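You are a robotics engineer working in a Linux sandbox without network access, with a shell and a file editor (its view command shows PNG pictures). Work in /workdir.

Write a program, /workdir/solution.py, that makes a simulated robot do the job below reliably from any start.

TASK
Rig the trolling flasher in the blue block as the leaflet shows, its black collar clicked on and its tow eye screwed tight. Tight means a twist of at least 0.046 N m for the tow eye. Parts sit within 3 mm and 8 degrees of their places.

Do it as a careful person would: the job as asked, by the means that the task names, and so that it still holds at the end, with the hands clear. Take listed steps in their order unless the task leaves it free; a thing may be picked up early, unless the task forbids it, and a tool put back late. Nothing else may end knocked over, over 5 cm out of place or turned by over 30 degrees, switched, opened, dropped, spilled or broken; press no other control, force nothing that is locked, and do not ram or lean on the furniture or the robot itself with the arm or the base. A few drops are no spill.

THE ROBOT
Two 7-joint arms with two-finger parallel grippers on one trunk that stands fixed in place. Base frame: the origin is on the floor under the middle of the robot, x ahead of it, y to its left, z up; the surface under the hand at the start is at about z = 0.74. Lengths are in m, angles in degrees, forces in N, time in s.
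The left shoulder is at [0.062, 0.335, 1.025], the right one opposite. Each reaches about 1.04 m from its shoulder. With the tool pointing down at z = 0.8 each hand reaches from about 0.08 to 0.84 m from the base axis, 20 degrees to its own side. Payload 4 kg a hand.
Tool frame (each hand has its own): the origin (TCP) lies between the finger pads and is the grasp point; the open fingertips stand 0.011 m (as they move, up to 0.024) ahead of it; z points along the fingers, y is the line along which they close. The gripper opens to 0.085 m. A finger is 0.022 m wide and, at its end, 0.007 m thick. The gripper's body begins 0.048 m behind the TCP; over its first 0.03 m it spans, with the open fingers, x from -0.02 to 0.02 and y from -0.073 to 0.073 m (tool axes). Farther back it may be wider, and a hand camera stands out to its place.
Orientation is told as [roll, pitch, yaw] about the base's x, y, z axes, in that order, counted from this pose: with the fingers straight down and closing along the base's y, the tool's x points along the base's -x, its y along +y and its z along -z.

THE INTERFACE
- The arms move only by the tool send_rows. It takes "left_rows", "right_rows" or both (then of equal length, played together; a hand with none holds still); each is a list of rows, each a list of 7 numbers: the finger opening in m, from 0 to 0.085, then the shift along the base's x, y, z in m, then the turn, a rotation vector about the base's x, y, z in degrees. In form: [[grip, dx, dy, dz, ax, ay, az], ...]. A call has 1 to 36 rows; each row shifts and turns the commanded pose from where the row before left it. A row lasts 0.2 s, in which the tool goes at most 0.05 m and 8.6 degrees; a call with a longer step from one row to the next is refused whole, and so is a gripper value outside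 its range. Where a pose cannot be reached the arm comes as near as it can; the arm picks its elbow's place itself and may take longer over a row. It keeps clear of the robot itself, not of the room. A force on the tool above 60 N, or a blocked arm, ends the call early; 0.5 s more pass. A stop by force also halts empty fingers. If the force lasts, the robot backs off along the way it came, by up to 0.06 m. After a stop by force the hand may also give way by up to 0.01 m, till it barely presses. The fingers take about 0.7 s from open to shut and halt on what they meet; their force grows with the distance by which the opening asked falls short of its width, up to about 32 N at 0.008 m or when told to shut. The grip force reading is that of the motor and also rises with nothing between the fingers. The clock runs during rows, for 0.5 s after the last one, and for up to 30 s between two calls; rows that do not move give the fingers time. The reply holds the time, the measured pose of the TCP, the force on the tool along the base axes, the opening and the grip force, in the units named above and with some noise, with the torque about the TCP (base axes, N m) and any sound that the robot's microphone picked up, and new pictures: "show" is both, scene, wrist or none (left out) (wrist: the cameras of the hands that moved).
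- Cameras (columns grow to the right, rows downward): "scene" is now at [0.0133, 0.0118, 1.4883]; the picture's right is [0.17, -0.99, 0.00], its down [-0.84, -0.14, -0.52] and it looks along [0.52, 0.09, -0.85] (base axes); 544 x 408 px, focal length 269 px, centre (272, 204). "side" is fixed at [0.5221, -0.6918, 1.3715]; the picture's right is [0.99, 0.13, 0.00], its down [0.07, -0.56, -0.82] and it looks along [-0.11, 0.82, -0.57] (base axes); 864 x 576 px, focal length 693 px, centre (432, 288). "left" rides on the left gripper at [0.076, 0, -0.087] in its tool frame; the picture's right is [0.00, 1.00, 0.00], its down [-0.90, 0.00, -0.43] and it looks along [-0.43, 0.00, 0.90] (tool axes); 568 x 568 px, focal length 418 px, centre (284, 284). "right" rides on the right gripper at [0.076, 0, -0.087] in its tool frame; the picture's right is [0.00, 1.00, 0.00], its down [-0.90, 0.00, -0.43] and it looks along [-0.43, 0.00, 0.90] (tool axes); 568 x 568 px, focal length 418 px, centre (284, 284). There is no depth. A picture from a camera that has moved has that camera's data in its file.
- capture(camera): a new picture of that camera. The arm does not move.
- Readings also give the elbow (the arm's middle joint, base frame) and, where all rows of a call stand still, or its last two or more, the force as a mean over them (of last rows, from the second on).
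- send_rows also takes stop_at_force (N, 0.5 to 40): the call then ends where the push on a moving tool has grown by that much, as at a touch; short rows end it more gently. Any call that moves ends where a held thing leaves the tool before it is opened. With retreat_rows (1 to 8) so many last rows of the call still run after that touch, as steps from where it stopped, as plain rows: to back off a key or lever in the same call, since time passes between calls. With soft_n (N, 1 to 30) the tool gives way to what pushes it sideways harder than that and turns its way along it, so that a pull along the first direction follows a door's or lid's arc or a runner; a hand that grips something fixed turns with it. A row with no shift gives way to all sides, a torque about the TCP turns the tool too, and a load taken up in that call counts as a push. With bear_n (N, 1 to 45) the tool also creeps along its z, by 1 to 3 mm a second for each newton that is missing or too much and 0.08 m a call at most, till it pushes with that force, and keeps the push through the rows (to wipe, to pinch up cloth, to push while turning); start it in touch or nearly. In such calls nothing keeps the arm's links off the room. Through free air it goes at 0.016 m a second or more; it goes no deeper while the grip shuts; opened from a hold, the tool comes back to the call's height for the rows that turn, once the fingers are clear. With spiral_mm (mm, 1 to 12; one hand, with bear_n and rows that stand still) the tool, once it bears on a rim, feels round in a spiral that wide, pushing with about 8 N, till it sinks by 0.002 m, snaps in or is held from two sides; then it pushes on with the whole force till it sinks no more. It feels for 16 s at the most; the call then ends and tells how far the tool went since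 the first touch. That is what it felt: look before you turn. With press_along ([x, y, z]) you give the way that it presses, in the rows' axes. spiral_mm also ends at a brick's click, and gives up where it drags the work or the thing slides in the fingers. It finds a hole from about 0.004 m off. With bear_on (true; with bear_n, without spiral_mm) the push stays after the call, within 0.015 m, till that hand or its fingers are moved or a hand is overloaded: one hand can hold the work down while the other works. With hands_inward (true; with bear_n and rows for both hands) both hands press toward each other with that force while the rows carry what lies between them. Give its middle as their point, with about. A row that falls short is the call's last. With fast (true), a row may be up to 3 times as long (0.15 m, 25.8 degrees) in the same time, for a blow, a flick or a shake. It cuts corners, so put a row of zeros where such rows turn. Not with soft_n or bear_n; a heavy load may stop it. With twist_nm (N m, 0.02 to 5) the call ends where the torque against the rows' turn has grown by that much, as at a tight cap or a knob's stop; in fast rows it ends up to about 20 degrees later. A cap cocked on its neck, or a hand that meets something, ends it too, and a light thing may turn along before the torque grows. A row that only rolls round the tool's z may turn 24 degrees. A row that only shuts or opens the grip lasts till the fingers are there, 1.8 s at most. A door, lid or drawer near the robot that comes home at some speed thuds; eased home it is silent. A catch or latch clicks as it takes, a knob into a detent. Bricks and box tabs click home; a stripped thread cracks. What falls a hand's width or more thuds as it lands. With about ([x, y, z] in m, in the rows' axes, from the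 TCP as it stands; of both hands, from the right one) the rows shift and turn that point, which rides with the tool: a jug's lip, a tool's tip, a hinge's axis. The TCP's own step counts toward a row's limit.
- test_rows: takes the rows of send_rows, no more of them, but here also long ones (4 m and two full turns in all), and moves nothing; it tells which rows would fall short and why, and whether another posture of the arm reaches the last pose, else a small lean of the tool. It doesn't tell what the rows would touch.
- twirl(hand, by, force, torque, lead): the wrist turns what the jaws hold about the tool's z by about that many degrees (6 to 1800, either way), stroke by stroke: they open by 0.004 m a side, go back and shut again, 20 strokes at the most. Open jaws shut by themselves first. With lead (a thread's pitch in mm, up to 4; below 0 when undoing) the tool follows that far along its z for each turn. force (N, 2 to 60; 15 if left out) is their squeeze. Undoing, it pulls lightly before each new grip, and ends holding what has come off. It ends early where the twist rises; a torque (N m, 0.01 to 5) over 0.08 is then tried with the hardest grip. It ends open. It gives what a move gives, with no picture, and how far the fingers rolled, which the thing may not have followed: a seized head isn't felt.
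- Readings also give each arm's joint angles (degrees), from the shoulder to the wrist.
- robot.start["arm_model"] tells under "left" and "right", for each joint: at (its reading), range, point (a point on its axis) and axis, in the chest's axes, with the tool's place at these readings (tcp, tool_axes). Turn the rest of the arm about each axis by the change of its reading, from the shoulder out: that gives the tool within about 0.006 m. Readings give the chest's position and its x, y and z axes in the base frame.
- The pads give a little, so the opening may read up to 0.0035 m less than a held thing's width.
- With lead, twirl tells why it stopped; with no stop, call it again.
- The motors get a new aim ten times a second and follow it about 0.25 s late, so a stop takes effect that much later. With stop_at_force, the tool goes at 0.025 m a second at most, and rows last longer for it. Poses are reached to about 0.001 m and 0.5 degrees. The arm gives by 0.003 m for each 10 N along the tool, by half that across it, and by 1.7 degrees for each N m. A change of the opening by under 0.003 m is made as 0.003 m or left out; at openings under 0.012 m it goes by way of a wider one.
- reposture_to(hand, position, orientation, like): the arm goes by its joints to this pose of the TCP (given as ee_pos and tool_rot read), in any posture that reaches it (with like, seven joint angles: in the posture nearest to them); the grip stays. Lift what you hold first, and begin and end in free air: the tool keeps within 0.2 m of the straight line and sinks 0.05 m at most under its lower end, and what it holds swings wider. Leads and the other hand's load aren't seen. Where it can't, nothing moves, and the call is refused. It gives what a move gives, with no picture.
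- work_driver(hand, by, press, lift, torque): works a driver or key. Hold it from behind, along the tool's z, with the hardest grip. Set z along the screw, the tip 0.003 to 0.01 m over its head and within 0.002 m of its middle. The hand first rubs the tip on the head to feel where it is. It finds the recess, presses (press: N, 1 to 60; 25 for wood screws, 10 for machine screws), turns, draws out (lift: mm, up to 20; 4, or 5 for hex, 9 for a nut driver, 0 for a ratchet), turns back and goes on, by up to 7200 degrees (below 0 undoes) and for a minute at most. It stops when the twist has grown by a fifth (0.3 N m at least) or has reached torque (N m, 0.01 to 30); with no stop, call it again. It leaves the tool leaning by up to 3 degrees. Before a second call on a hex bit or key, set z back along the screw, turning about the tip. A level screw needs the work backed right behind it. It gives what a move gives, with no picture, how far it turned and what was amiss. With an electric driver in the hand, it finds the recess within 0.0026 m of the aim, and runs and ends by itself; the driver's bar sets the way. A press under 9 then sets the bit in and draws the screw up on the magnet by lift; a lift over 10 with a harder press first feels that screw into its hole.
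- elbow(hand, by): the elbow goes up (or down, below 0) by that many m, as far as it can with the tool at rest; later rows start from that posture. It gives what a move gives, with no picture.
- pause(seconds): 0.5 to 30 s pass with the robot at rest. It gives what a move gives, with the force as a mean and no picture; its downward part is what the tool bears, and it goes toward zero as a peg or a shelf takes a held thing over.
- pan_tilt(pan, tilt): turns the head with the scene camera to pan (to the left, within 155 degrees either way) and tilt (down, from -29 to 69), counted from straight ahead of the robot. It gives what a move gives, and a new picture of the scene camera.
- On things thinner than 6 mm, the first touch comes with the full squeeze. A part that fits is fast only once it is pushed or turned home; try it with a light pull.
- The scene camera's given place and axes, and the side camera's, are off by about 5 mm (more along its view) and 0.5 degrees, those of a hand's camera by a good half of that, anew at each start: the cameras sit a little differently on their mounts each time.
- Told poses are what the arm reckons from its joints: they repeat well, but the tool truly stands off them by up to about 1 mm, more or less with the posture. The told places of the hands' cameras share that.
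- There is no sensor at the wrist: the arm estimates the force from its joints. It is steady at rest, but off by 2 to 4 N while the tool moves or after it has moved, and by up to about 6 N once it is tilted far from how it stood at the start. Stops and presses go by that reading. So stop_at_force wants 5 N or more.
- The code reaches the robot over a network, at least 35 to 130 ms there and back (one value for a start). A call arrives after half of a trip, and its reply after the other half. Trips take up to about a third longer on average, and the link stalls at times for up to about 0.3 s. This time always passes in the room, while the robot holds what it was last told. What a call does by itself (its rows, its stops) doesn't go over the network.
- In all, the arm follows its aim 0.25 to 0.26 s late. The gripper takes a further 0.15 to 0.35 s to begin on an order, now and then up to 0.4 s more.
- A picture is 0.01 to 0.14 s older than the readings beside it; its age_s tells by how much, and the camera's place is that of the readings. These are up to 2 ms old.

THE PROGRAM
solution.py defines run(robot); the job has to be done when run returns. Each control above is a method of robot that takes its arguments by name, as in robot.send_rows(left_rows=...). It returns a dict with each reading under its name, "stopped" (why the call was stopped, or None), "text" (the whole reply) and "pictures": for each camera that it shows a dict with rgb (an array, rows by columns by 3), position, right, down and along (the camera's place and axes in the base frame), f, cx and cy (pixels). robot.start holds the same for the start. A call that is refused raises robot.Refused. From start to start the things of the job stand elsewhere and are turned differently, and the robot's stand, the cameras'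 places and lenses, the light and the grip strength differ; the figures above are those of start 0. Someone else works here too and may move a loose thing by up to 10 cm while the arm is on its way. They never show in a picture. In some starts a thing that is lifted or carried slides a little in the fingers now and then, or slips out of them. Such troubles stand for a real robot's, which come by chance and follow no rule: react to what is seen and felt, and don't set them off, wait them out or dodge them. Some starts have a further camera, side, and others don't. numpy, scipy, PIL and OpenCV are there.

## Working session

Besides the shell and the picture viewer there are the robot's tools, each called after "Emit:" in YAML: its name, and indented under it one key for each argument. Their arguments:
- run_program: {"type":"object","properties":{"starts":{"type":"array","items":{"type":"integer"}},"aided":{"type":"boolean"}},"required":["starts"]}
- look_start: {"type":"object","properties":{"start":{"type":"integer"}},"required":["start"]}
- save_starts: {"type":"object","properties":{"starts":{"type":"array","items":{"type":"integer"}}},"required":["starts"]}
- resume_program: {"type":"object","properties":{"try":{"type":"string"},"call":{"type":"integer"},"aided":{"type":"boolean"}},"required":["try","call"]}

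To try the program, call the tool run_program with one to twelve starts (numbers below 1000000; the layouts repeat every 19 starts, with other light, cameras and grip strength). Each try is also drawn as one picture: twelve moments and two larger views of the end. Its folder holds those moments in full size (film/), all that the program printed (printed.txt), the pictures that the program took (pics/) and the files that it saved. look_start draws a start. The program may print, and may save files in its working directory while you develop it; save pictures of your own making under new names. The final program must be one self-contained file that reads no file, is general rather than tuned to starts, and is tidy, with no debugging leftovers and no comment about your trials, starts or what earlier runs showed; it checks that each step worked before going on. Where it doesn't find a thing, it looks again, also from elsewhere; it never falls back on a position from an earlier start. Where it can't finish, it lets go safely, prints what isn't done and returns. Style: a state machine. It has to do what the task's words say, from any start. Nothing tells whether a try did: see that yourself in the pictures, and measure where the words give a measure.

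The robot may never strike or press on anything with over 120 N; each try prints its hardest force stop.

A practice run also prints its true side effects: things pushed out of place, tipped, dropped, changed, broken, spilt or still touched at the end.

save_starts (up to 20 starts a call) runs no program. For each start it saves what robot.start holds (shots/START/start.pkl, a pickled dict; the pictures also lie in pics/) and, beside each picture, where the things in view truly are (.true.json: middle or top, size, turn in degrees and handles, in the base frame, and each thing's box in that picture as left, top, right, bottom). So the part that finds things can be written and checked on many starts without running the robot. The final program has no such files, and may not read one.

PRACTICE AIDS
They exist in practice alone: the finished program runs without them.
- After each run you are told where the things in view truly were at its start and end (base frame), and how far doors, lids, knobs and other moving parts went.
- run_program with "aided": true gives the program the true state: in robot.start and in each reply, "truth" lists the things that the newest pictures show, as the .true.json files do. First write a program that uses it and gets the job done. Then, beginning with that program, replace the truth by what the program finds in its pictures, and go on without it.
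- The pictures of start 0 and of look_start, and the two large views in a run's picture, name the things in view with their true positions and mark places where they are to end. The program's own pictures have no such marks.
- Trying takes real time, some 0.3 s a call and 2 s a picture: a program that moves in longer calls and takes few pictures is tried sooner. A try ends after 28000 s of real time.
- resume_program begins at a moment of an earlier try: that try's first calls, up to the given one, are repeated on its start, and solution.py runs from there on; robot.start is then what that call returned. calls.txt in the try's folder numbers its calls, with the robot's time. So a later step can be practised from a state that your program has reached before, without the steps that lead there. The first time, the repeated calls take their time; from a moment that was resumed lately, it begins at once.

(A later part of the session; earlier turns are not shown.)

```bash
cd /workdir; cat src/e2_survey.py src/e_motion.py src/f_grasp.py
```

```text
# ---------------------------------------------------------------- finding things

def tints(rgb):
    """Log ratios of red to green and of green to blue, and log brightness."""
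    r, g, b = np.moveaxis(np.log(np.asarray(rgb, np.float32) + 6), -1, 0)
    return np.stack([r - g, g - b, (r + g + b) / 3], -1)


def fixed_view(picture):
    return View(picture, Pose(picture["position"], np.array([picture[axis] for axis in ("right", "down", "along")]).T))


def find_board(view):
    """Roughly where the board lies: the patch of its size that is warmest against what is round it."""
    cell = 0.005
    x, y = np.mgrid[0:1.1:cell, -0.9:0.9:cell]
    uv = view.project(np.dstack([x, y, np.full_like(x, BOARD_Z)]))
    tint = tints(sample(view.rgb, uv))
    warmth = tint[..., 0] + tint[..., 1]
    seen = view.contains(uv)
    warmth = np.clip(warmth - np.median(warmth[seen]), -0.25, 0.35) * seen
    size = tuple(np.round(BOARD.corners.max(0)[1::-1] * 2 / cell).astype(int))
    wider = (size[0] + 12, size[1] + 12)
    best = (-np.inf, None)
    for yaw in range(-20, 21, 2):
        to_grid = cv2.getRotationMatrix2D((x.shape[1] / 2, x.shape[0] / 2), yaw, 1)
        turned = cv2.warpAffine(warmth, to_grid, x.shape[::-1], flags=cv2.WARP_INVERSE_MAP)
        merit = 2 * cv2.boxFilter(turned, -1, size, normalize=False) - cv2.boxFilter(turned, -1, wider, normalize=False)
        row, column = np.unravel_index(merit.argmax(), merit.shape)
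        if merit.max() > best[0]:
            column, row = to_grid @ [column, row, 1]
            best = merit.max(), Pose([x[0, 0] + row * cell, y[0, 0] + column * cell, BOARD_Z], spin(yaw))
    return best[1]


HUES = {"wood": (0.0, 0.0, 0.035, 0.04), "brown": (0.15, 0.05, 0.07, 0.08), "table": (-0.32, -0.18, 0.04, 0.04),
        "grey": (-0.12, -0.22, 0.055, 0.07), "blue": (-0.29, -0.43, 0.045, 0.05), "orange": (0.53, 0.3, 0.11, 0.25),
        "red": (1.0, -0.08, 0.25, 0.12), "green": (-0.62, 0.6, 0.17, 0.22), "brass": (0.03, 0.55, 0.09, 0.22)}


def colour_maps(view, board):
    """How likely each pixel has each colour. Hues are means and spreads of the tints, counted from the board's."""
    tint = tints(cv2.GaussianBlur(view.rgb, (0, 0), 0.6))
    on_board = (BOARD.draw(view, board) > 0) & (view.covered == 0)
    a, b, light = np.moveaxis(tint - np.median(tint[on_board] if on_board.any() else tint[0], axis=0), -1, 0)
    odds = {name: (1 + (((a - a0) / da) ** 2 + ((b - b0) / db) ** 2) / 8) ** -5 / np.sqrt(da * db)
            for name, (a0, b0, da, db) in HUES.items()}
    total = sum(odds.values())
    maps = {name: (each / total).astype(np.float32) for name, each in odds.items()}
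    blurred_rim = cv2.morphologyEx(BOARD.draw(view, board), cv2.MORPH_GRADIENT, np.ones((3, 3))) > 0
    maps["grey"][blurred_rim] *= 0.5
    maps["white"] = maps["grey"] * np.clip((light + 0.7) / 0.3, 0, 1)
    maps["black"] = maps["grey"] * np.clip((-0.3 - light) / 0.3, 0, 1)
    maps["paper"] = (1 - maps["table"]) * (view.hit(np.dstack(np.meshgrid(*map(np.arange, view.size))), BOARD_Z)[..., 0] > board.p[0] + 0.155)
    maps["foreign"] = 1 - maps["wood"] - maps["brown"] - maps["table"]
    return maps


def some(points, count):
    return points[np.random.default_rng(0).permutation(len(points))[:count]]


def probes(shape, R):
    """Points of a shape that has these axes, and points just outside its plan; from the floor under its middle."""
    pose = shape.resting(R, np.zeros(3), 0.0)
    face = shape.showing(R)
    cloud = pose(face.cloud)
    size = int(shape.radius / MM) + 8
    plan = np.zeros((2 * size, 2 * size), np.uint8)
    for piece in face.pieces:
        piece.draw(plan, lambda points: ((pose @ piece.place)(points)[:, 1::-1] / MM + size).astype(np.float32))
    gap = cv2.distanceTransform(1 - plan, cv2.DIST_L2, 5)
    around = (np.argwhere(abs(gap - 3) < 0.5) - size) * MM
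    around = some(around, 80)
    nearest = norm(around[:, None] - cloud[:, :2]).argmin(1)
    depth = cv2.distanceTransform(plan, cv2.DIST_L2, 5)
    inner = []
    for piece in face.pieces:
        points = (pose @ piece.place)(piece.cloud())
        depths = depth[tuple(np.round(points[:, :2] / MM + size).astype(int).T)]
        inner.append(points[depths >= min(2, depths.max() / 2)])
    return some(np.concatenate(inner), 80), np.c_[around, cloud[nearest, 2]], cloud


class Search:
    """Looks for things in some pictures, over a patch of the bench that is cut into cells."""

    LAYER, LAYERS = 4 * MM, 27

    def __init__(self, bench, views, middle, half, cell):
        self.bench, self.views, self.cell = bench, [copy.copy(view) for view in views], cell
        self.maps = [colour_maps(view, bench.board) for view in views]
        for view in self.views:
            view.bench = bench
        self.corner, self.counts = middle[:2] - half, (2 * np.broadcast_to(half, 2) / cell).astype(int)
        self.spots = np.c_[self.corner + cell * np.argwhere(np.ones(self.counts)), np.zeros(self.counts.prod())]
        self.floor = np.where(bench.inset(self.spots) > 2 * MM, BOARD_Z, TABLE_Z).reshape(self.counts)

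    def explain(self, *bodies):
        """Takes the pixels of known things out of the search."""
        for view, body in itertools.product(self.views, bodies):
            if view.camera.local(body.pose(body.shape.corners))[:, 2].min() > 0.01:
                view.covered = view.covered | cv2.dilate(body.shape.draw(view, body.pose), np.ones((5, 5), np.uint8))

    def explain_room(self):
        """Takes wide grey or blue areas beside the board out of the search."""
        for view, maps in zip(self.views, self.maps):
            size = int(0.032 * view.f / (view.camera.p[2] - TABLE_Z)) | 1
            beside = (maps["grey"] + maps["blue"] > 0.5) & (BOARD.draw(view, self.bench.board) == 0)
            wide = cv2.blur(beside.astype(np.float32), (size, size)) > 0.9
            view.covered = view.covered | cv2.dilate(wide.astype(np.uint8), np.ones((size + 4, size + 4), np.uint8))

    def volume(self, colour):
        """For each cell at each height, how much the pictures agree that it has a colour."""
        sums = np.zeros((self.LAYERS, *self.counts, 2), np.float32)
        for view, maps in zip(self.views, self.maps):
            seen = np.dstack([maps[colour], np.ones_like(maps[colour])]) * (view.covered == 0)[..., None]
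            lens = np.array([[view.f, 0, view.centre[0]], [0, view.f, view.centre[1]], [0, 0, 1]]) @ view.camera.R.T
            beside = seen * (1 - BOARD.draw(view, self.bench.board))[..., None]
            for k, z in enumerate(TABLE_Z + self.LAYER * np.arange(self.LAYERS)):
                origin = at_height(self.corner, z) - view.camera.p
                sums[k] += cv2.warpPerspective(seen if z > BOARD_Z - 3 * MM else beside, lens @ np.c_[[0, self.cell, 0], [self.cell, 0, 0], origin],
                                               self.counts[::-1].tolist(), flags=cv2.WARP_INVERSE_MAP | cv2.INTER_LINEAR)
        return sums[..., 0] / (sums[..., 1] + 0.15)

    def cells(self, spots, points):
        index = np.round((spots[:, None, :2] + points[:, :2] - self.corner) / self.cell).astype(int)
        return np.clip(index[..., 0], 0, self.counts[0] - 1), np.clip(index[..., 1], 0, self.counts[1] - 1)

    def read(self, volume, spots, heights, points):
        layer = np.round((heights[:, None] + points[:, 2] - TABLE_Z) / self.LAYER).astype(int)
        return volume[(np.clip(layer, 0, self.LAYERS - 1), *self.cells(spots, points))]

    def best_place(self, kind, R, downhill, spots, inside, outside):
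        """Where a part with these axes agrees best with the colours: the merit and the pose."""
        inner, around, cloud = probes(kind.shape, R)
        low = np.r_[some(cloud[cloud[:, 2] < BOARD_Z - TABLE_Z], 150), np.zeros((1, 3))]
        floor = (self.bench.floor(spots) if downhill is None else np.full(len(spots), TABLE_Z)) + kind.perch
        rough = self.read(inside, spots, floor, inner[:12]).mean(1) - self.read(outside, spots, floor, around[::8]).mean(1)
        spots = spots[np.argsort(-rough)[:400]]
        for step in kind.shape.radius * np.array([1 / 8, 1 / 16, 1 / 32, 0, 0]):
            floor = (self.floor[self.cells(spots, low)] - low[:, 2]).max(1)
            steady = abs(floor - (self.bench.floor(spots) if downhill is None else TABLE_Z)) < 4 * MM
            floor += kind.perch
            merit = self.read(inside, spots, floor, inner).mean(1) * (1 - self.read(outside, spots, floor, around).mean(1))
            best = (merit * steady).argmax()
            found = merit[best] * steady[best], kind.shape.resting(R, spots[best], floor[best])
            spots = spots[best] + np.mgrid[-3:4, -3:4, 0:1].reshape(3, -1).T * max(step, self.cell / 2)
        return found

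    def guesses(self, kind):
        """For each way that a part may lie: the merit of its best place, the pose there and the odds of that way."""
        radius, inside, outside = kind.shape.radius, self.volume(kind.colour), self.volume("foreign") ** 2
        layers = int((kind.shape.height + kind.perch) / self.LAYER) + 7
        near = cv2.dilate(inside[:layers].max(0), np.ones((int(radius / self.cell) | 1,) * 2)) > 0.5
        spots, found = self.spots[near.ravel()], []
        if kind.perch:
            spots = spots[self.bench.inset(spots) > 0.02]
        for R, odds, downhill in postures_of(kind, self.bench.board):
            places = spots
            if downhill is not None:
                places = spots[(self.bench.inset(spots + downhill * radius) < 0) & (self.bench.inset(spots - downhill * radius) > 0)]
            if len(places):
                found.append((*self.best_place(kind, R, downhill, places, inside, outside), odds))
        return sorted(found, key=lambda guess: -guess[0] * guess[2])

    def find(self, kind):
        """The most likely part of a kind, and how well it fits the pictures."""
        guesses, best = self.guesses(kind), (None, 0.0)
        upright = [guess for guess in guesses[4:] if guess[2] == 1][:1]
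        reaches = (4, 3, 2, 2) if self.cell > 1.5 * MM else (8, 5, 3, 2, 2)
        for merit, pose, odds in guesses[:4] + upright:
            if merit > 0.6 * guesses[0][0]:
                tilt = [0.5, 0.5, 5] if odds == 1 else 6
                if kind.shape is SHAFT:
                    pose = best_move(SHAFT, pose, self.views, shifts(pose.axis * 0.025, np.cross(UP, pose.axis) * 0.002))
                pose, share = fit(kind.shape.showing(pose.R), pose, self.views, [0.002, 0.002, 0.001], tilt, reaches)
                if odds * np.sqrt(merit * share) > best[1]:
                    best = Thing(kind, pose), odds * np.sqrt(merit * share)
        return best


def postures_of(kind, board):
    """The ways a part may lie: its axes, how likely that is, and the way it leans off the board's edge if it does."""
    shape = kind.shape
    if shape is SHAFT:
        return [(spin(board.yaw + yaw) @ turn([0, np.pi / 2, 0]), 1, None) for yaw in range(0, 360, 90)]
    yaws = {STAR: range(0, 90, 6), CARRIER: range(0, 90, 9), EYE: range(0, 180, 45), BLOCK: (0, 90), LEAF: (0, 90),
            LEAFLET: range(-30, 31, 2)}.get(shape, (0,))
    upright = [spin(board.yaw + yaw) for yaw in yaws]
    ways = [(R, 1, None) for R in upright]
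    if shape not in (STAR, BLOCK, LEAF, LEAFLET):
        rolls = {EYE: {90: 0.99, 45: 0.9, 135: 0.9, 0: 0.9}, CARRIER: {45: 0.9}}.get(shape, {0: 0.9})
        for yaw, roll in itertools.product(range(0, 180 if kind.reversible else 360, 15), rolls):
            ways.append((spin(yaw) @ turn([0, np.radians(kind.lying), 0]) @ spin(roll), rolls[roll], None))
    if shape in (CARRIER, HOOD, COLLAR):
        for side, angle, R in itertools.product(range(0, 360, 90), (15, 25, 35), upright):
            downhill = heading(board.yaw + side)
            ways.append((turn(np.cross(UP, downhill) * np.radians(angle)) @ R, 0.95, downhill))
    return ways


# ---------------------------------------------------------------- moving about

PARKED = np.array([0.0, 0, 0, 52, 0, 95, 0])


def joint_line(a, b, step):
    return np.linspace(a, b, int(abs(b - a).max() / step) + 2)[1:]


class Mover:
    """Takes the hands from place to place, clear of the things on the bench and of the walls round it.

    Long ways are made by the joints, short ones by rows.
    """

    def __init__(self, robot):
        self.robot = robot
        self.arms = [Arm(robot, "right"), Arm(robot, "left")]
        self.bench = None

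    def hull(self, arm):
        """Boxes round a hand and what it holds."""
        boxes = hand_boxes(arm.opening if arm.load else max(arm.grip, arm.opening))
        if arm.load and arm.load.shape is SHAFT:
            line = arm.held(UP * np.linspace(0, SHAFT.height, 24)[:, None])
            return np.concatenate([boxes, np.stack([line - 6 * MM, line + 6 * MM], 1)])
        if arm.load:
            corners = arm.held(arm.load.shape.corners)
            return np.concatenate([boxes, [[corners.min(0), corners.max(0)]]])
        return boxes

    def roomy(self, arm, track):
        """Whether the forearm and hand keep off the walls, the robot and what stands tall, along a joint path."""
        if track is None:
            return False
        cloud = self.bench.cloud(arm.load)
        tall = cloud[cloud[:, 2] > 0.92][::3]
        posts = np.array([[0, 0], *[each.chain.shoulder[:2] for each in self.arms]])
        here = arm.chain.forward(arm.joints)[1][3:, :2].max(0)
        walls = np.maximum(self.bench.board.p[:2] + WALLS, here + 0.02)
        for q in track[::-2]:
            tool, points, _ = arm.chain.forward(q)
            forearm, fist = np.linspace(points[3], points[5], 6), np.linspace(points[5], tool.p, 5)
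            limb = np.concatenate([forearm, fist])
            if np.any(limb[:, :2] > walls) or points[3, 2] < arm.chain.shoulder[2] + 0.07:
                return False
            if norm(limb[:, :2]).min() < 0.16 or norm(fist[:, None, :2] - posts).min() < 0.15:
                return False
            if len(tall) and norm(forearm[:, None] - tall).min() < 0.075:
                return False
        return True

    def postures(self, arm, poses):
        """Postures at the first of some poses, from which the arm can go through the others."""
        path = spread(poses)
        return (q for q in arm.chain.postures(poses[0]) if self.roomy(arm, arm.chain.follow(q, path)))

    def reaches(self, arm, *poses):
        return next(self.postures(arm, poses), None) is not None

    def clear(self, arm, poses, margin):
        boxes, cloud = self.hull(arm), self.bench.cloud(arm.load)
        return all(min(self.bench.room(pose, boxes, cloud), self.bench.headroom(pose, boxes)) > margin for pose in poses)

    def free_above(self, arm, pose):
        """The lowest pose over a given one that has free air all round, as far as the arm reaches."""
        for _ in range(30):
            higher = pose.shifted(UP * 0.01)
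            if self.clear(arm, [pose], 0.028) or norm(arm.chain.wrist(higher)) > 0.722:
                break
            pose = higher
        return pose

    def passable(self, arm, stops):
        """Whether the arm can go by its joints from stop to stop."""
        if any(q is None for q in stops):
            return False
        track = np.concatenate([joint_line(a, b, 2.5) for a, b in zip(stops, stops[1:])])
        if not self.roomy(arm, track) or not all(arm.chain.within(q) for q in stops[1:]):
            return False
        tools = [arm.chain.forward(q)[0] for q in track]
        ends = np.array([arm.chain.forward(stops[0])[0].p, tools[-1].p])
        return all(self.clear(arm, [tool], min(0.025, norm(ends - tool.p).min() / 4)) for tool in tools[::-1])

    def joint_route(self, arm, goal):
        """The stops of the lowest way by the joints that touches nothing, or None."""
        start = arm.joints
        routes = [[start, goal]]
        for height in (0.9, 0.98, 1.05, 1.11, 1.17):
            a, b = arm.chain.lifted(start, height), arm.chain.lifted(goal, height)
            routes += [[start, a, goal], [start, b, goal], [start, a, b, goal]]
        routes += [[start, a, PARKED, b, goal], [start, PARKED, goal]]
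        for lift, bend in itertools.product((15, 30, 45), (0, 20, -15)):
            c, d = (q - [0, min(lift, q[1] + 15), 0, -bend, 0, 0, 0] for q in (start, goal))
            routes += [[start, c, b, goal], [start, a, d, goal], [start, c, d, goal], [start, c, PARKED, d, goal]]
        return next((stops for stops in routes if self.passable(arm, stops)), None)

    def ride(self, arm, stops, goal):
        """Goes along a route in hops that keep the tool near a straight line."""
        hops = [q for a, b in zip(stops, stops[1:]) if abs(b - a).max() > 1 for q in arm.chain.hops(a, b)]
        poses = [arm.chain.forward(q)[0] for q in hops[:-1]] + [goal]
        for pose, q in zip(poses, hops):
            if not arm.reposture(pose, q):
                half = (arm.joints + q) / 2
                if not (arm.reposture(arm.chain.forward(half)[0], half) and arm.reposture(pose, q)):
                    return False
        return True

    def glance(self, arm, *steps):
        """A picture from the first of some nearby places that the hand can get to, else from where it is."""
        for step in steps:
            path = spread([arm.aim, arm.aim.shifted(step)])
            if norm(arm.chain.wrist(path[-1])) < 0.722 and self.roomy(arm, arm.chain.follow(arm.joints, path)):
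                if self.clear(arm, path[-1:], 0.004):
                    return arm.look(path[-1], step=0.015)
        return arm.look()

    def look_down(self, arm, eye, target):
        """A picture taken from eye, or from a little farther out, toward a target; None if the arm can't get there."""
        arm.grip = OPEN
        for ahead, az in itertools.product((0, 0.04, 0.08), (0, 40, -40)):
            place = eye + [ahead, 0, 0]
            along = unit(target - place)
            right = unit(np.cross(along, heading(az)))
            if self.go(arm, Pose(place, np.c_[right, np.cross(along, right), along]) @ arm.mount.inverse()):
                return arm.look()
        return None

    def sweep(self, turn_number):
        """Pictures from above along the whole board, each half by the hand on its side; each turn from other places."""
        board, views = self.bench.board, []
        for k, y in enumerate(np.linspace(0.41, -0.41, 7 + turn_number % 3)):
            eye = board([(0.08, -0.05)[(k + turn_number) % 2], y, 0.4])
            views.append(self.look_down(self.arms[int(y > 0.01)], eye, board([-0.03 * (turn_number % 2), 0.8 * y, 0])))
        return [view for view in views if view]

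    def leave(self, arm):
        """Rises into free air."""
        risen = self.free_above(arm, arm.aim)
        if risen is not arm.aim:
            arm.move(risen, step=0.02)

    def go(self, arm, goal, then=()):
        """Brings a hand to a goal, in a posture from which it can go on through the poses of then; tells if it did."""
        for other in self.arms:
            if other is not arm:
                self.park(other)
        if norm(goal.p - arm.aim.p) < 0.2 and norm(rotvec(goal.R @ arm.aim.R.T)) < 0.6:
            if self.clear(arm, spread([arm.aim, goal])[1:], 0.005):
                if self.roomy(arm, arm.chain.follow(arm.joints, spread([arm.aim, goal, *then]))) and arm.move(goal):
                    return True
        self.leave(arm)
        entry = self.free_above(arm, goal)
        for q in self.postures(arm, [entry, goal, *then]):
            stops = self.joint_route(arm, q)
            if stops and self.ride(arm, stops, entry) and (entry is goal or arm.move(goal, step=0.02)):
                return True
        return False

    def travel(self, arm, goal, then=()):
        if not self.go(arm, goal, then):
            raise Trouble("the %s arm finds no way" % arm.name)

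    def park(self, arm):
        """Folds an arm up out of the way."""
        if abs(arm.joints - PARKED)[[1, 3, 5]].max() < 8 and norm(arm.pose.p - arm.chain.forward(PARKED)[0].p) < 0.03:
            return
        self.leave(arm)
        stops = self.joint_route(arm, PARKED)
        if not (stops and self.ride(arm, stops, arm.chain.forward(PARKED)[0])):
            raise Trouble("the %s arm cannot make way" % arm.name)


# ---------------------------------------------------------------- ways to take a part

TILTS = np.arange(-38, 63, 4.0)  # at which the hand can work close over the board


def spread_for(width):
    """The opening with which the fingers go round a part."""
    return min(OPEN, width + 0.012)


def landing(kind, held, width):
    """How best to let a held part go over a level floor: its cost, the tool's pose and whether the part will stand."""
    leans = np.array([lean(hand(0, tilt) @ held.axis) for tilt in TILTS])
    stands = leans.min() < kind.rock
    misses = leans if stands else abs(leans - kind.lying)
    corners, options = box_corners(hand_boxes(spread_for(width))), []
    for tilt, miss in zip(TILTS, misses):
        if miss < (kind.rock if stands else misses.min() + 10):
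            pose = kind.shape.resting(hand(0, tilt) @ held.R, np.zeros(3), 0.0) @ held.inverse()
            drop = max(0.0, -pose(corners)[:, 2].min())
            options.append((drop / MM + 4 * (miss / kind.rock) ** 2, pose.shifted(UP * (drop + 0.3 * MM)), stands))
    return min(options, key=lambda option: option[0])


class Grasp:
    """A way to take a thing: the hand's axes and a spot in the thing's frame, and the point between the pads for it.

    With a final one the thing can go straight to its place; else it is set down first.
    """

    def __init__(self, pose, axes, spot, pinch, width, cost=0.0, final=True):
        self.pose, self.spot, self.width, self.cost, self.final = pose, spot, width, cost, final
        self.tool, self.pinch = pinching(spot, axes, pinch), pinch


def standing_grasps(part):
    """Ways to take a part that stands."""
    kind, spot = part.kind, UP * part.kind.hold
    for angle in kind.spins:
        axes = hand(angle, kind.tilt)
        tilt = hand_angles(part.pose.R @ axes)[1] if kind.shape is SHAFT else kind.tilt
        yield Grasp(part.pose, axes, spot, pinch_point(kind.width, kind.dip, tilt), kind.width)
        for tilt, x in ((0, 0), (0, 7), (0, -7), (0, 8.5), (0, -8.5), (25, -6)) if kind.shape not in (SHAFT, LEAF, STAR) else ():
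            pinch = pinch_point(kind.width, kind.dip, tilt, x * MM)
            yield Grasp(part.pose, hand(angle, tilt), spot, pinch, kind.width, 14 + abs(x) / 7, False)


def lying_grasps(part, floor):
    """Ways to take a part that has fallen over: across its axis, by its ends or, if nothing else fits, askew."""
    kind = part.kind
    for pose in part.ends():
        toward = azimuth(pose.axis)
        ways = [(az, UP * kind.hold, kind.width) for az in toward + np.arange(0, 360, 180 if lean(pose.axis) < 160 else 30)]
        if kind.reversible:
            ways.append((toward + 90, kind.shape.middle, kind.shape.height))
        for az, spot, width in ways:
            dip = min(pose(spot)[2] - floor - 0.7 * MM, 10 * MM)
            for tilt in (58, 52, 40, 28, 16, 8, 0, -8, -16, -24, -31, -38):
                for x in (-7, -3.5, 0, 3.5, 7) + (-8.5, 8.5) * (tilt == 0):
                    pinch = pinch_point(width, dip, tilt, x * MM)
                    cover = fingertip(width) - pinch[2]
                    if cover < 2.5 * MM:
                        continue
                    grasp = Grasp(pose, pose.R.T @ hand(az, tilt), spot, pinch, width, max(0, 4 * MM - cover) / MM + abs(x) / 14)
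                    held = grasp.tool.inverse()
                    on_shaft = upright_tilt(held.axis)
                    threads = kind.shape in (BEAD, KEEL, TUBE, CONE) and (50 < on_shaft < 67 or -39 < on_shaft < -30)
                    if threads and abs(held.axis[1]) < 0.1:
                        grasp.cost += 2 * (on_shaft < 0)
                    else:
                        cost, _, stands = landing(kind, held, width)
                        grasp.cost, grasp.final = grasp.cost + cost + (6 if stands else 20), False
                    yield grasp
    for az, (tilt, x) in itertools.product(range(0, 360, 15), ((0, -8.5), (0, 0), (0, 8.5), (30, -6), (52, -7))):
        across = (part.cloud - part.middle) @ heading(az + 90)
        spot = part.middle + heading(az + 90) * (across.max() + across.min()) / 2
        pinch = pinch_point(np.ptp(across), spot[2] - floor - 0.7 * MM, tilt, x * MM)
        yield Grasp(part.pose, part.pose.R.T @ hand(az, tilt), part.pose.local(spot), pinch, np.ptp(across), 45, False)
```

```bash
cd /workdir; sed -n 1,330p src/g_job.py
```

```text
# ---------------------------------------------------------------- the job

ORDER = ["shaft", "keel weight", "green bead", "star bush", "disc star", "collar", "red bead", "leaf carrier", "core tube",
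         "leaf", "leaf", "leaf", "leaf", "leaf hood", "red bead", "nose cone", "green bead", "tow eye"]
TAB_DEPTH = 18.5 * MM
LEAF_SEAT = np.array([22, 0, 3]) * MM
CRAMPED = 0.1  # from the shaft, where the hand has no room once the star is on
TRIES = 7  # for each step
TIGHT = 0.07  # N m; 0.046 are asked for
PITCH = 0.7  # mm


class Rigger(Mover):
    """The job as a state machine: each state does one thing, checks it, and returns the next state."""

    def __init__(self, robot):
        super().__init__(robot)
        self.part = self.grasp = self.arm = self.source = None
        self.block = self.shaft = self.side = None
        self.sweeps = self.troubles = self.handlings = 0

    def run(self):
        state = self.get_bearings
        while state:
            try:
                state = state()
            except (Trouble, self.robot.Refused) as trouble:
                print("Step %d: %s." % (len(self.rig) + 1, trouble))
                self.troubles += 1
                state = self.recover if self.troubles < TRIES else self.finish
            checkpoint(self, state)

    @property
    def rig(self):
        return self.bench.rig if self.bench else []

    def rigged(self, shape):
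        return [thing for thing in self.rig if thing.shape is shape]

    # ------------------------------------------------------------ looking round

    def get_bearings(self):
        """Finds the hands' cameras and the board. Till it is surveyed, all that is low over the board counts as taken."""
        pictures = self.robot.start["pictures"]
        self.bench = Bench(find_board(fixed_view(pictures["scene"])))
        self.bench.fixtures = [Body(BOARD, self.bench.board.shifted(UP * 0.18))]
        for arm in self.arms:
            arm.mount, share = find_mount(pictures[arm.name])
            log(arm, "mount %.2f" % share)
        return self.survey

    def survey(self):
        """Finds all the parts that are not yet on the rig; if one is missing, with a second set of pictures."""
        if self.arm and self.arm.load:
            return self.place()
        views = []
        for _ in range(2):
            views += self.sweep(self.sweeps)
            self.sweeps += 1
            if views and self.find_things(views):
                break
        return self.next_part

    def find_things(self, views):
        """Puts what the pictures show on the bench, and tells whether that is all."""
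        first = self.block is None
        bench = self.bench
        if first:
            board = best_move(BOARD, bench.board, views, shifts(*LEVEL * 0.03))
            bench = Bench(fit(BOARD, board, views, [0.01, 0.01, 0.0001], [0.01, 0.01, 2])[0])
        search = Search(bench, views, bench.board([0.06, 0, 0]), np.array([0.3, 0.56]), 2 * MM)
        search.explain(*bench.fixtures, *bench.rig)
        needed, bench.loose, complete = ORDER[len(bench.rig):] + ["leaflet", "block"] * first, [], True
        for kind in KINDS.values():
            for _ in range(needed.count(kind.name)):
                thing, quality = search.find(kind)
                note("survey", thing, None, quality, views if kind.shape is EYE else [])
                if quality < kind.sure:
                    complete = False
                    continue
                (bench.loose if kind.name in ORDER else bench.fixtures).append(thing)
                search.explain(thing)
                if first and kind.shape in STANDS:
                    bench.fixtures.append(Body(STANDS[kind.shape], thing.pose))
                    search.explain(bench.fixtures[-1])
            if kind.shape is LEAFLET:
                search.explain_room()
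        blocks = [body for body in bench.fixtures if body.shape is BLOCK]
        if blocks and (complete or self.sweeps > 1):
            self.bench, self.block = bench, blocks[0]
        return complete

    def find_again(self, thing, views):
        """A closer measure of a thing that should be in these pictures; None if it is not."""
        kind, prior = thing.kind, thing.pose
        if kind.perch:
            rough = best_move(kind.shape, prior, views, shifts(*LEVEL * 0.006))
            pose, quality = fit(kind.shape, rough, views, [0.003, 0.003, 0.001], [1, 1, 4], pivot=UP * kind.hold)
            found = Thing(kind, pose)
        else:
            search = Search(self.bench, views, thing.middle, kind.shape.radius + 0.02, MM)
            search.explain(*self.bench.bodies(thing))
            found, quality = search.find(kind)
        note("located", found, prior, quality, views)
        return found if quality > 0.8 * kind.sure else None

    # ------------------------------------------------------------ choosing and taking

    def next_part(self):
        """Picks the part that is due. Before the star makes the rig wide, what lies close round it is cleared away."""
        if len(self.rig) == len(ORDER):
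            return self.finish
        loose = sorted(self.bench.loose, key=lambda thing: self.from_block(thing.middle))
        due = [thing for thing in loose if self.is_due(thing)]
        if not due:
            raise Trouble("the %s is not to be seen" % ORDER[len(self.rig)])
        if due[0].shape is STAR and self.troubles < 3:
            due = [thing for thing in loose if self.from_block(thing.middle) < CRAMPED and not thing.kind.perch] or due
        self.part = due[self.troubles // 3 % len(due)]
        return self.approach

    def is_due(self, thing):
        return thing.kind.name == ORDER[len(self.rig)]

    def from_block(self, point):
        return norm((point - self.block.pose.p)[:2])

    def strain(self, arm, pose):
        """How awkward a pose is for an arm."""
        wrist = arm.chain.wrist(pose)
        az, tilt = hand_angles(pose.R)
        askew = abs(wrap(az - azimuth(wrist)))
        straight = max(0, 30 - askew) / 10 * (tilt > 40)
        crossed = max(0, -(wrist + arm.chain.shoulder)[1] * np.sign(arm.chain.shoulder[1]) - 0.03) / 0.05
        return (max(0, askew - 70) / (20 if tilt > 25 else 50) + straight + crossed + max(0, norm(wrist) - 0.63) / 0.02
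                + max(0, 0.36 - norm(wrist)) / 0.02 + max(0, 0.2 - (wrist + arm.chain.shoulder)[0]) / 0.03)

    def effort(self, arm, pose):
        """The strain of a pose, and the bother of turning the hand to it or of changing hands."""
        return self.strain(arm, pose) + (angle_between(pose.R, arm.aim.R) / 90 if arm is self.arm else 3)

    def grasps(self):
        """The arms and grasps that can take the part, the best first; once it is measured, rather those at hand."""
        part, bench = self.part, self.bench
        cloud, options = np.concatenate([bench.cloud(part), bench.rim_near(part)]), []
        for grasp in standing_grasps(part) if part.stands else lying_grasps(part, bench.floor(part.middle)):
            pose, boxes = grasp.pose @ grasp.tool, hand_boxes(spread_for(grasp.width))
            if bench.headroom(pose, boxes) < -0.5 * MM:
                continue
            gap = min(bench.room(pose.shifted(part.way_off * z), boxes, cloud) for z in (0, 0.012, 0.025, 0.045, 0.07))
            if gap > 1.0 * MM:
                cost = grasp.cost + max(0, 0.012 - gap) / 0.002 + max(0, 0.004 - gap) / 0.0005
                options += [(cost + self.effort(arm, pose) - 3 * self.at_hand(arm, pose), arm, grasp) for arm in self.arms]
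        for _, arm, grasp in sorted(options, key=lambda option: option[0]):
            pose = grasp.pose @ grasp.tool
            if self.reaches(arm, pose.shifted(part.way_off * 0.08), pose) and (not grasp.final or self.can_rig(arm)):
                yield arm, grasp

    def at_hand(self, arm, pose):
        return self.part.measured and arm is self.arm and angle_between(pose.R, arm.aim.R) < 20

    def can_rig(self, arm):
        """The tow eye and the leaves need an arm that reaches the shaft from straight above."""
        if self.part.shape not in (EYE, LEAF):
            return True
        return norm(arm.chain.wrist(Pose(self.shaft.pose(UP * (SHAFT.height + 0.04)), hand(0, 0)))) < 0.715

    def approach(self):
        """Goes over the part and measures it closely; if that calls for another grasp, goes there anew."""
        part = self.part
        self.handlings += 1
        if self.handlings % 12 == 0:
            raise Trouble("the %s does not come to lie as it should" % part.kind.name)
        for arm, grasp in itertools.islice(self.grasps(), 20):
            if self.at_hand(arm, grasp.pose @ grasp.tool):
                self.grasp = grasp
                return self.take
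            if self.inspect(arm, grasp.pose @ grasp.tool, grasp.pose(grasp.spot)):
                return self.approach
        for arm in self.arms * (not part.measured):
            if self.inspect(arm, Pose(part.middle + UP * 0.02, hand(azimuth(part.middle - arm.chain.shoulder), 0)), part.middle):
                return self.approach
        raise Trouble("there is no way to take the %s" % part.kind.name)

    def inspect(self, arm, pose, spot):
        """Measures the part from two places over a pose of the hand, and tells whether the arm got there."""
        part, arm.grip = self.part, OPEN
        for rise in max(0.02, part.cloud[:, 2].max() - spot[2] + 0.012) + np.arange(0, 0.12, 0.015):
            looks = [pose.shifted(UP * (rise + z) + side * pose.R[:, 1]) for z, side in ((0.03, 0.028), (0.01, -0.02))]
            if self.clear(arm, [*looks, pose.shifted(UP * (rise + 0.01))], 0.005):
                break
        if not self.go(arm, looks[0], [looks[1], pose]):
            return False
        self.arm = arm
        found = self.find_again(part, [arm.look(), arm.look(looks[1])])
        if not found:
            raise Trouble("the %s is not where it was" % part.kind.name)
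        part.measured, part.pose = norm(found.middle - part.middle) < 0.012, found.pose
        return True

    def take(self):
        arm, part, grasp = self.arm, self.part, self.grasp
        part.pose = grasp.pose
        pose, up = part.pose @ grasp.tool, part.way_off
        arm.grip = spread_for(grasp.width)
        arm.move(pose.shifted(up * (arm.aim.p[2] - pose.p[2])), rest=2)
        arm.settle(pose.shifted(up * 0.016), grasp.pinch, rise=6 * MM)
        if not arm.slide(up * ((pose.p - arm.pose.p) @ up), step=0.003, stop_at_force=10) and arm.pose.p[2] > pose.p[2] + 2.5 * MM:
            raise Trouble("the fingers met something beside the %s" % part.kind.name)
        arm.set_grip(0.0, rest=3)
        log(arm, "shut", pose)
        if not max(-0.004, -grasp.width / 2) < arm.opening - grasp.width < 0.003:
            arm.set_grip(spread_for(max(arm.opening, grasp.width)), rest=3)
            raise Trouble("the %s is not between the fingers" % part.kind.name)
        held = arm.pose.inverse() @ part.pose
        arm.load, arm.held, arm.width = part, held.shifted([0, -held(grasp.spot)[1], 0]), arm.opening
        self.source = arm.aim
        self.check_hold([arm.look(arm.aim.shifted(up * 0.01), arm.aim.shifted(up * 0.045), step=0.012)])
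        return self.place()

    def place(self):
        """The state that puts the held part in its place, or down if it is not yet due or needs another grip."""
        if not (self.grasp.final and self.is_due(self.part)):
            return self.set_down
        return {SHAFT: self.stand_shaft, LEAF: self.slot_leaf, EYE: self.start_eye}.get(self.part.shape, self.thread)

    def check_hold(self, views):
        """Measures how the part sits between the fingers, where it may have slid."""
        arm, shape, spot = self.arm, self.part.shape, self.grasp.spot
        views, prior = [view.in_hand() for view in views], arm.held
        if shape in (SHAFT, LEAF):
            note("held", Thing(self.part.kind, arm.held), prior, 0, views)
            return
        arm.held, share = fit(shape, prior, views, [0.001, 0.0003, 0.001], [1, 3, 1], reaches=(5, 3, 2, 2), pivot=spot)
        across = np.cross([0, 1, 0], unit(prior(spot) - arm.mount.p))
        slid = best_move(shape, prior, views, np.array([[*across * 0.005, 0, 0, 0], [0, 0, 0, 0, 0.35, 0]]), spot)
        slid, slid_share = fit(shape, slid, views, [0.002, 0.0003, 0.002], [1, 5, 1], reaches=(5, 3, 2, 2), pivot=spot)
        note("slid", Thing(self.part.kind, slid), prior, slid_share, [])
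        if slid_share > share + 0.08:
            arm.held, share = slid, slid_share
        note("held", Thing(self.part.kind, arm.held), prior, share, views)

    def let_go(self, pose):
        """Opens the fingers on the part where it now stands."""
        arm = self.arm
        arm.load, self.part.pose, self.part.measured = None, pose, False
        arm.set_grip(spread_for(arm.width), rest=3)

    def free_spots(self):
        """Bare places on the board, with the distance to the nearest thing."""
        grid = np.mgrid[-1:1.01:0.1, -1:1.01:0.05].reshape(2, -1).T * (self.bench.half - 0.035)
        spots, cloud = self.bench.board(np.c_[grid, np.zeros(len(grid))]), self.bench.cloud(self.part)
        gaps = np.array([norm(cloud[:, :2] - spot[:2]).min() for spot in spots]) - self.part.shape.radius
        return [(spot, gap) for spot, gap in zip(spots, gaps) if gap > 0.02 and self.from_block(spot) > 1.4 * CRAMPED]

    def set_down(self):
        """Puts a part on a bare spot: upright if the hand can turn it so, else on its side."""
        arm, part = self.arm, self.part
        boxes, cloud = hand_boxes(spread_for(arm.width)), self.bench.cloud(part)
        _, over_origin, stands = landing(part.kind, arm.held, arm.width)
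        options = []
        for spot, gap in self.free_spots():
            for az in azimuth(spot - arm.chain.shoulder) + np.array([0, 50, -50, 90, -90]):
                pose = Pose(at_height(spot, BOARD_Z), spin(az)) @ over_origin
                cost = self.effort(arm, pose) + max(0, 0.06 - gap) / 0.008 + abs(spot[1] - self.bench.board.p[1]) / 0.15
                options.append((cost + max(0, 0.06 - self.bench.inset(spot)) / 0.02, pose))
        for _, pose in sorted(options, key=lambda option: option[0])[:600]:
            if min(self.bench.room(pose.shifted(UP * z), boxes, cloud) for z in (0, 0.03, 0.06)) > 0.012:
                if self.reaches(arm, pose.shifted(UP * 0.08), pose) and self.go(arm, pose.shifted(UP * 0.03), [pose]):
                    break
        else:
            raise Trouble("there is no room to set the %s down" % part.kind.name)
        arm.move(pose.shifted(UP * 0.008), step=0.01)
        self.lower(0.012, step=0.001, force=6)
        log(arm, "set down", pose)
        landed = arm.pose @ arm.held
        axes = swing(landed.axis, UP) @ landed.R if stands else landed.R
        self.let_go(part.shape.resting(axes, landed(part.shape.middle), BOARD_Z))
        arm.slide(UP * (part.shape.height + 0.02), step=0.012)
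        return self.approach if self.is_due(part) else self.next_part

    def put_back(self):
        """Returns a flat part or the shaft to its stand."""
        arm = self.arm
        self.travel(arm, self.source.shifted(UP * 0.04), [self.source])
        arm.settle(self.source.shifted(UP * 0.02))
        arm.slide(-UP * 0.02, step=0.002, stop_at_force=6)
        self.let_go(arm.pose @ arm.held)
        return self.survey

    def lower(self, distance, down=-UP, step=0.0015, force=7):
        """Lowers the held part till it meets something, and tells where its foot is then."""
        self.arm.slide(down * distance, step=step, stop_at_force=force)
        return self.arm.pose(self.arm.held.p)

    def count_in(self):
        """Takes the part as done."""
        self.bench.loose.remove(self.part)
        self.rig.append(self.part)
        self.troubles = self.handlings = 0
        return self.next_part

    # ------------------------------------------------------------ the shaft

    def stand_shaft(self):
        arm, block = self.arm, self.block
        mouth = block.pose @ Pose(UP * BLOCK.height)
        options = [mouth @ Pose(R=spin(angle)) @ arm.held.inverse() for angle in (0, 180)]
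        goal = min(options, key=lambda pose: self.strain(arm, pose) + 99 * (not self.reaches(arm, pose.shifted(UP * 0.04), pose)))
        self.travel(arm, goal.shifted(UP * 0.025), [goal.shifted(-UP * TAB_DEPTH)])
        view = arm.look(goal.shifted(UP * 0.012), step=0.01)
        prior = block.pose
        rough = best_move(BLOCK, prior, [view], shifts(*LEVEL * 0.004))
        block.pose, share = fit(BLOCK, rough, [view], [0.003, 0.003, 0.0005], [0.1, 0.1, 2])
        note("block", block, prior, share, [view])
        goal = block.pose @ prior.inverse() @ goal
        for along, across in ((0, 0), (1.3, 0), (-1.3, 0), (0, 1), (0, -1), (2.6, 0), (-2.6, 0)):
            arm.settle(goal.shifted(block.pose.R @ [along * MM, across * MM, 0.004]), arm.held.p)
            foot = self.lower(TAB_DEPTH + 0.008, force=8)
            log(arm, "in", goal)
            if foot[2] < mouth.p[2] - TAB_DEPTH + 0.004:
                self.let_go(Pose(block.pose(UP * (BLOCK.height - TAB_DEPTH)), block.pose.R))
                self.shaft = self.part
                return self.draw_back
            arm.slide(UP * (mouth.p[2] + 0.006 - foot[2]), step=0.005)
        raise Trouble("the shaft does not go into the block")

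    def measure_shaft(self, views):
```

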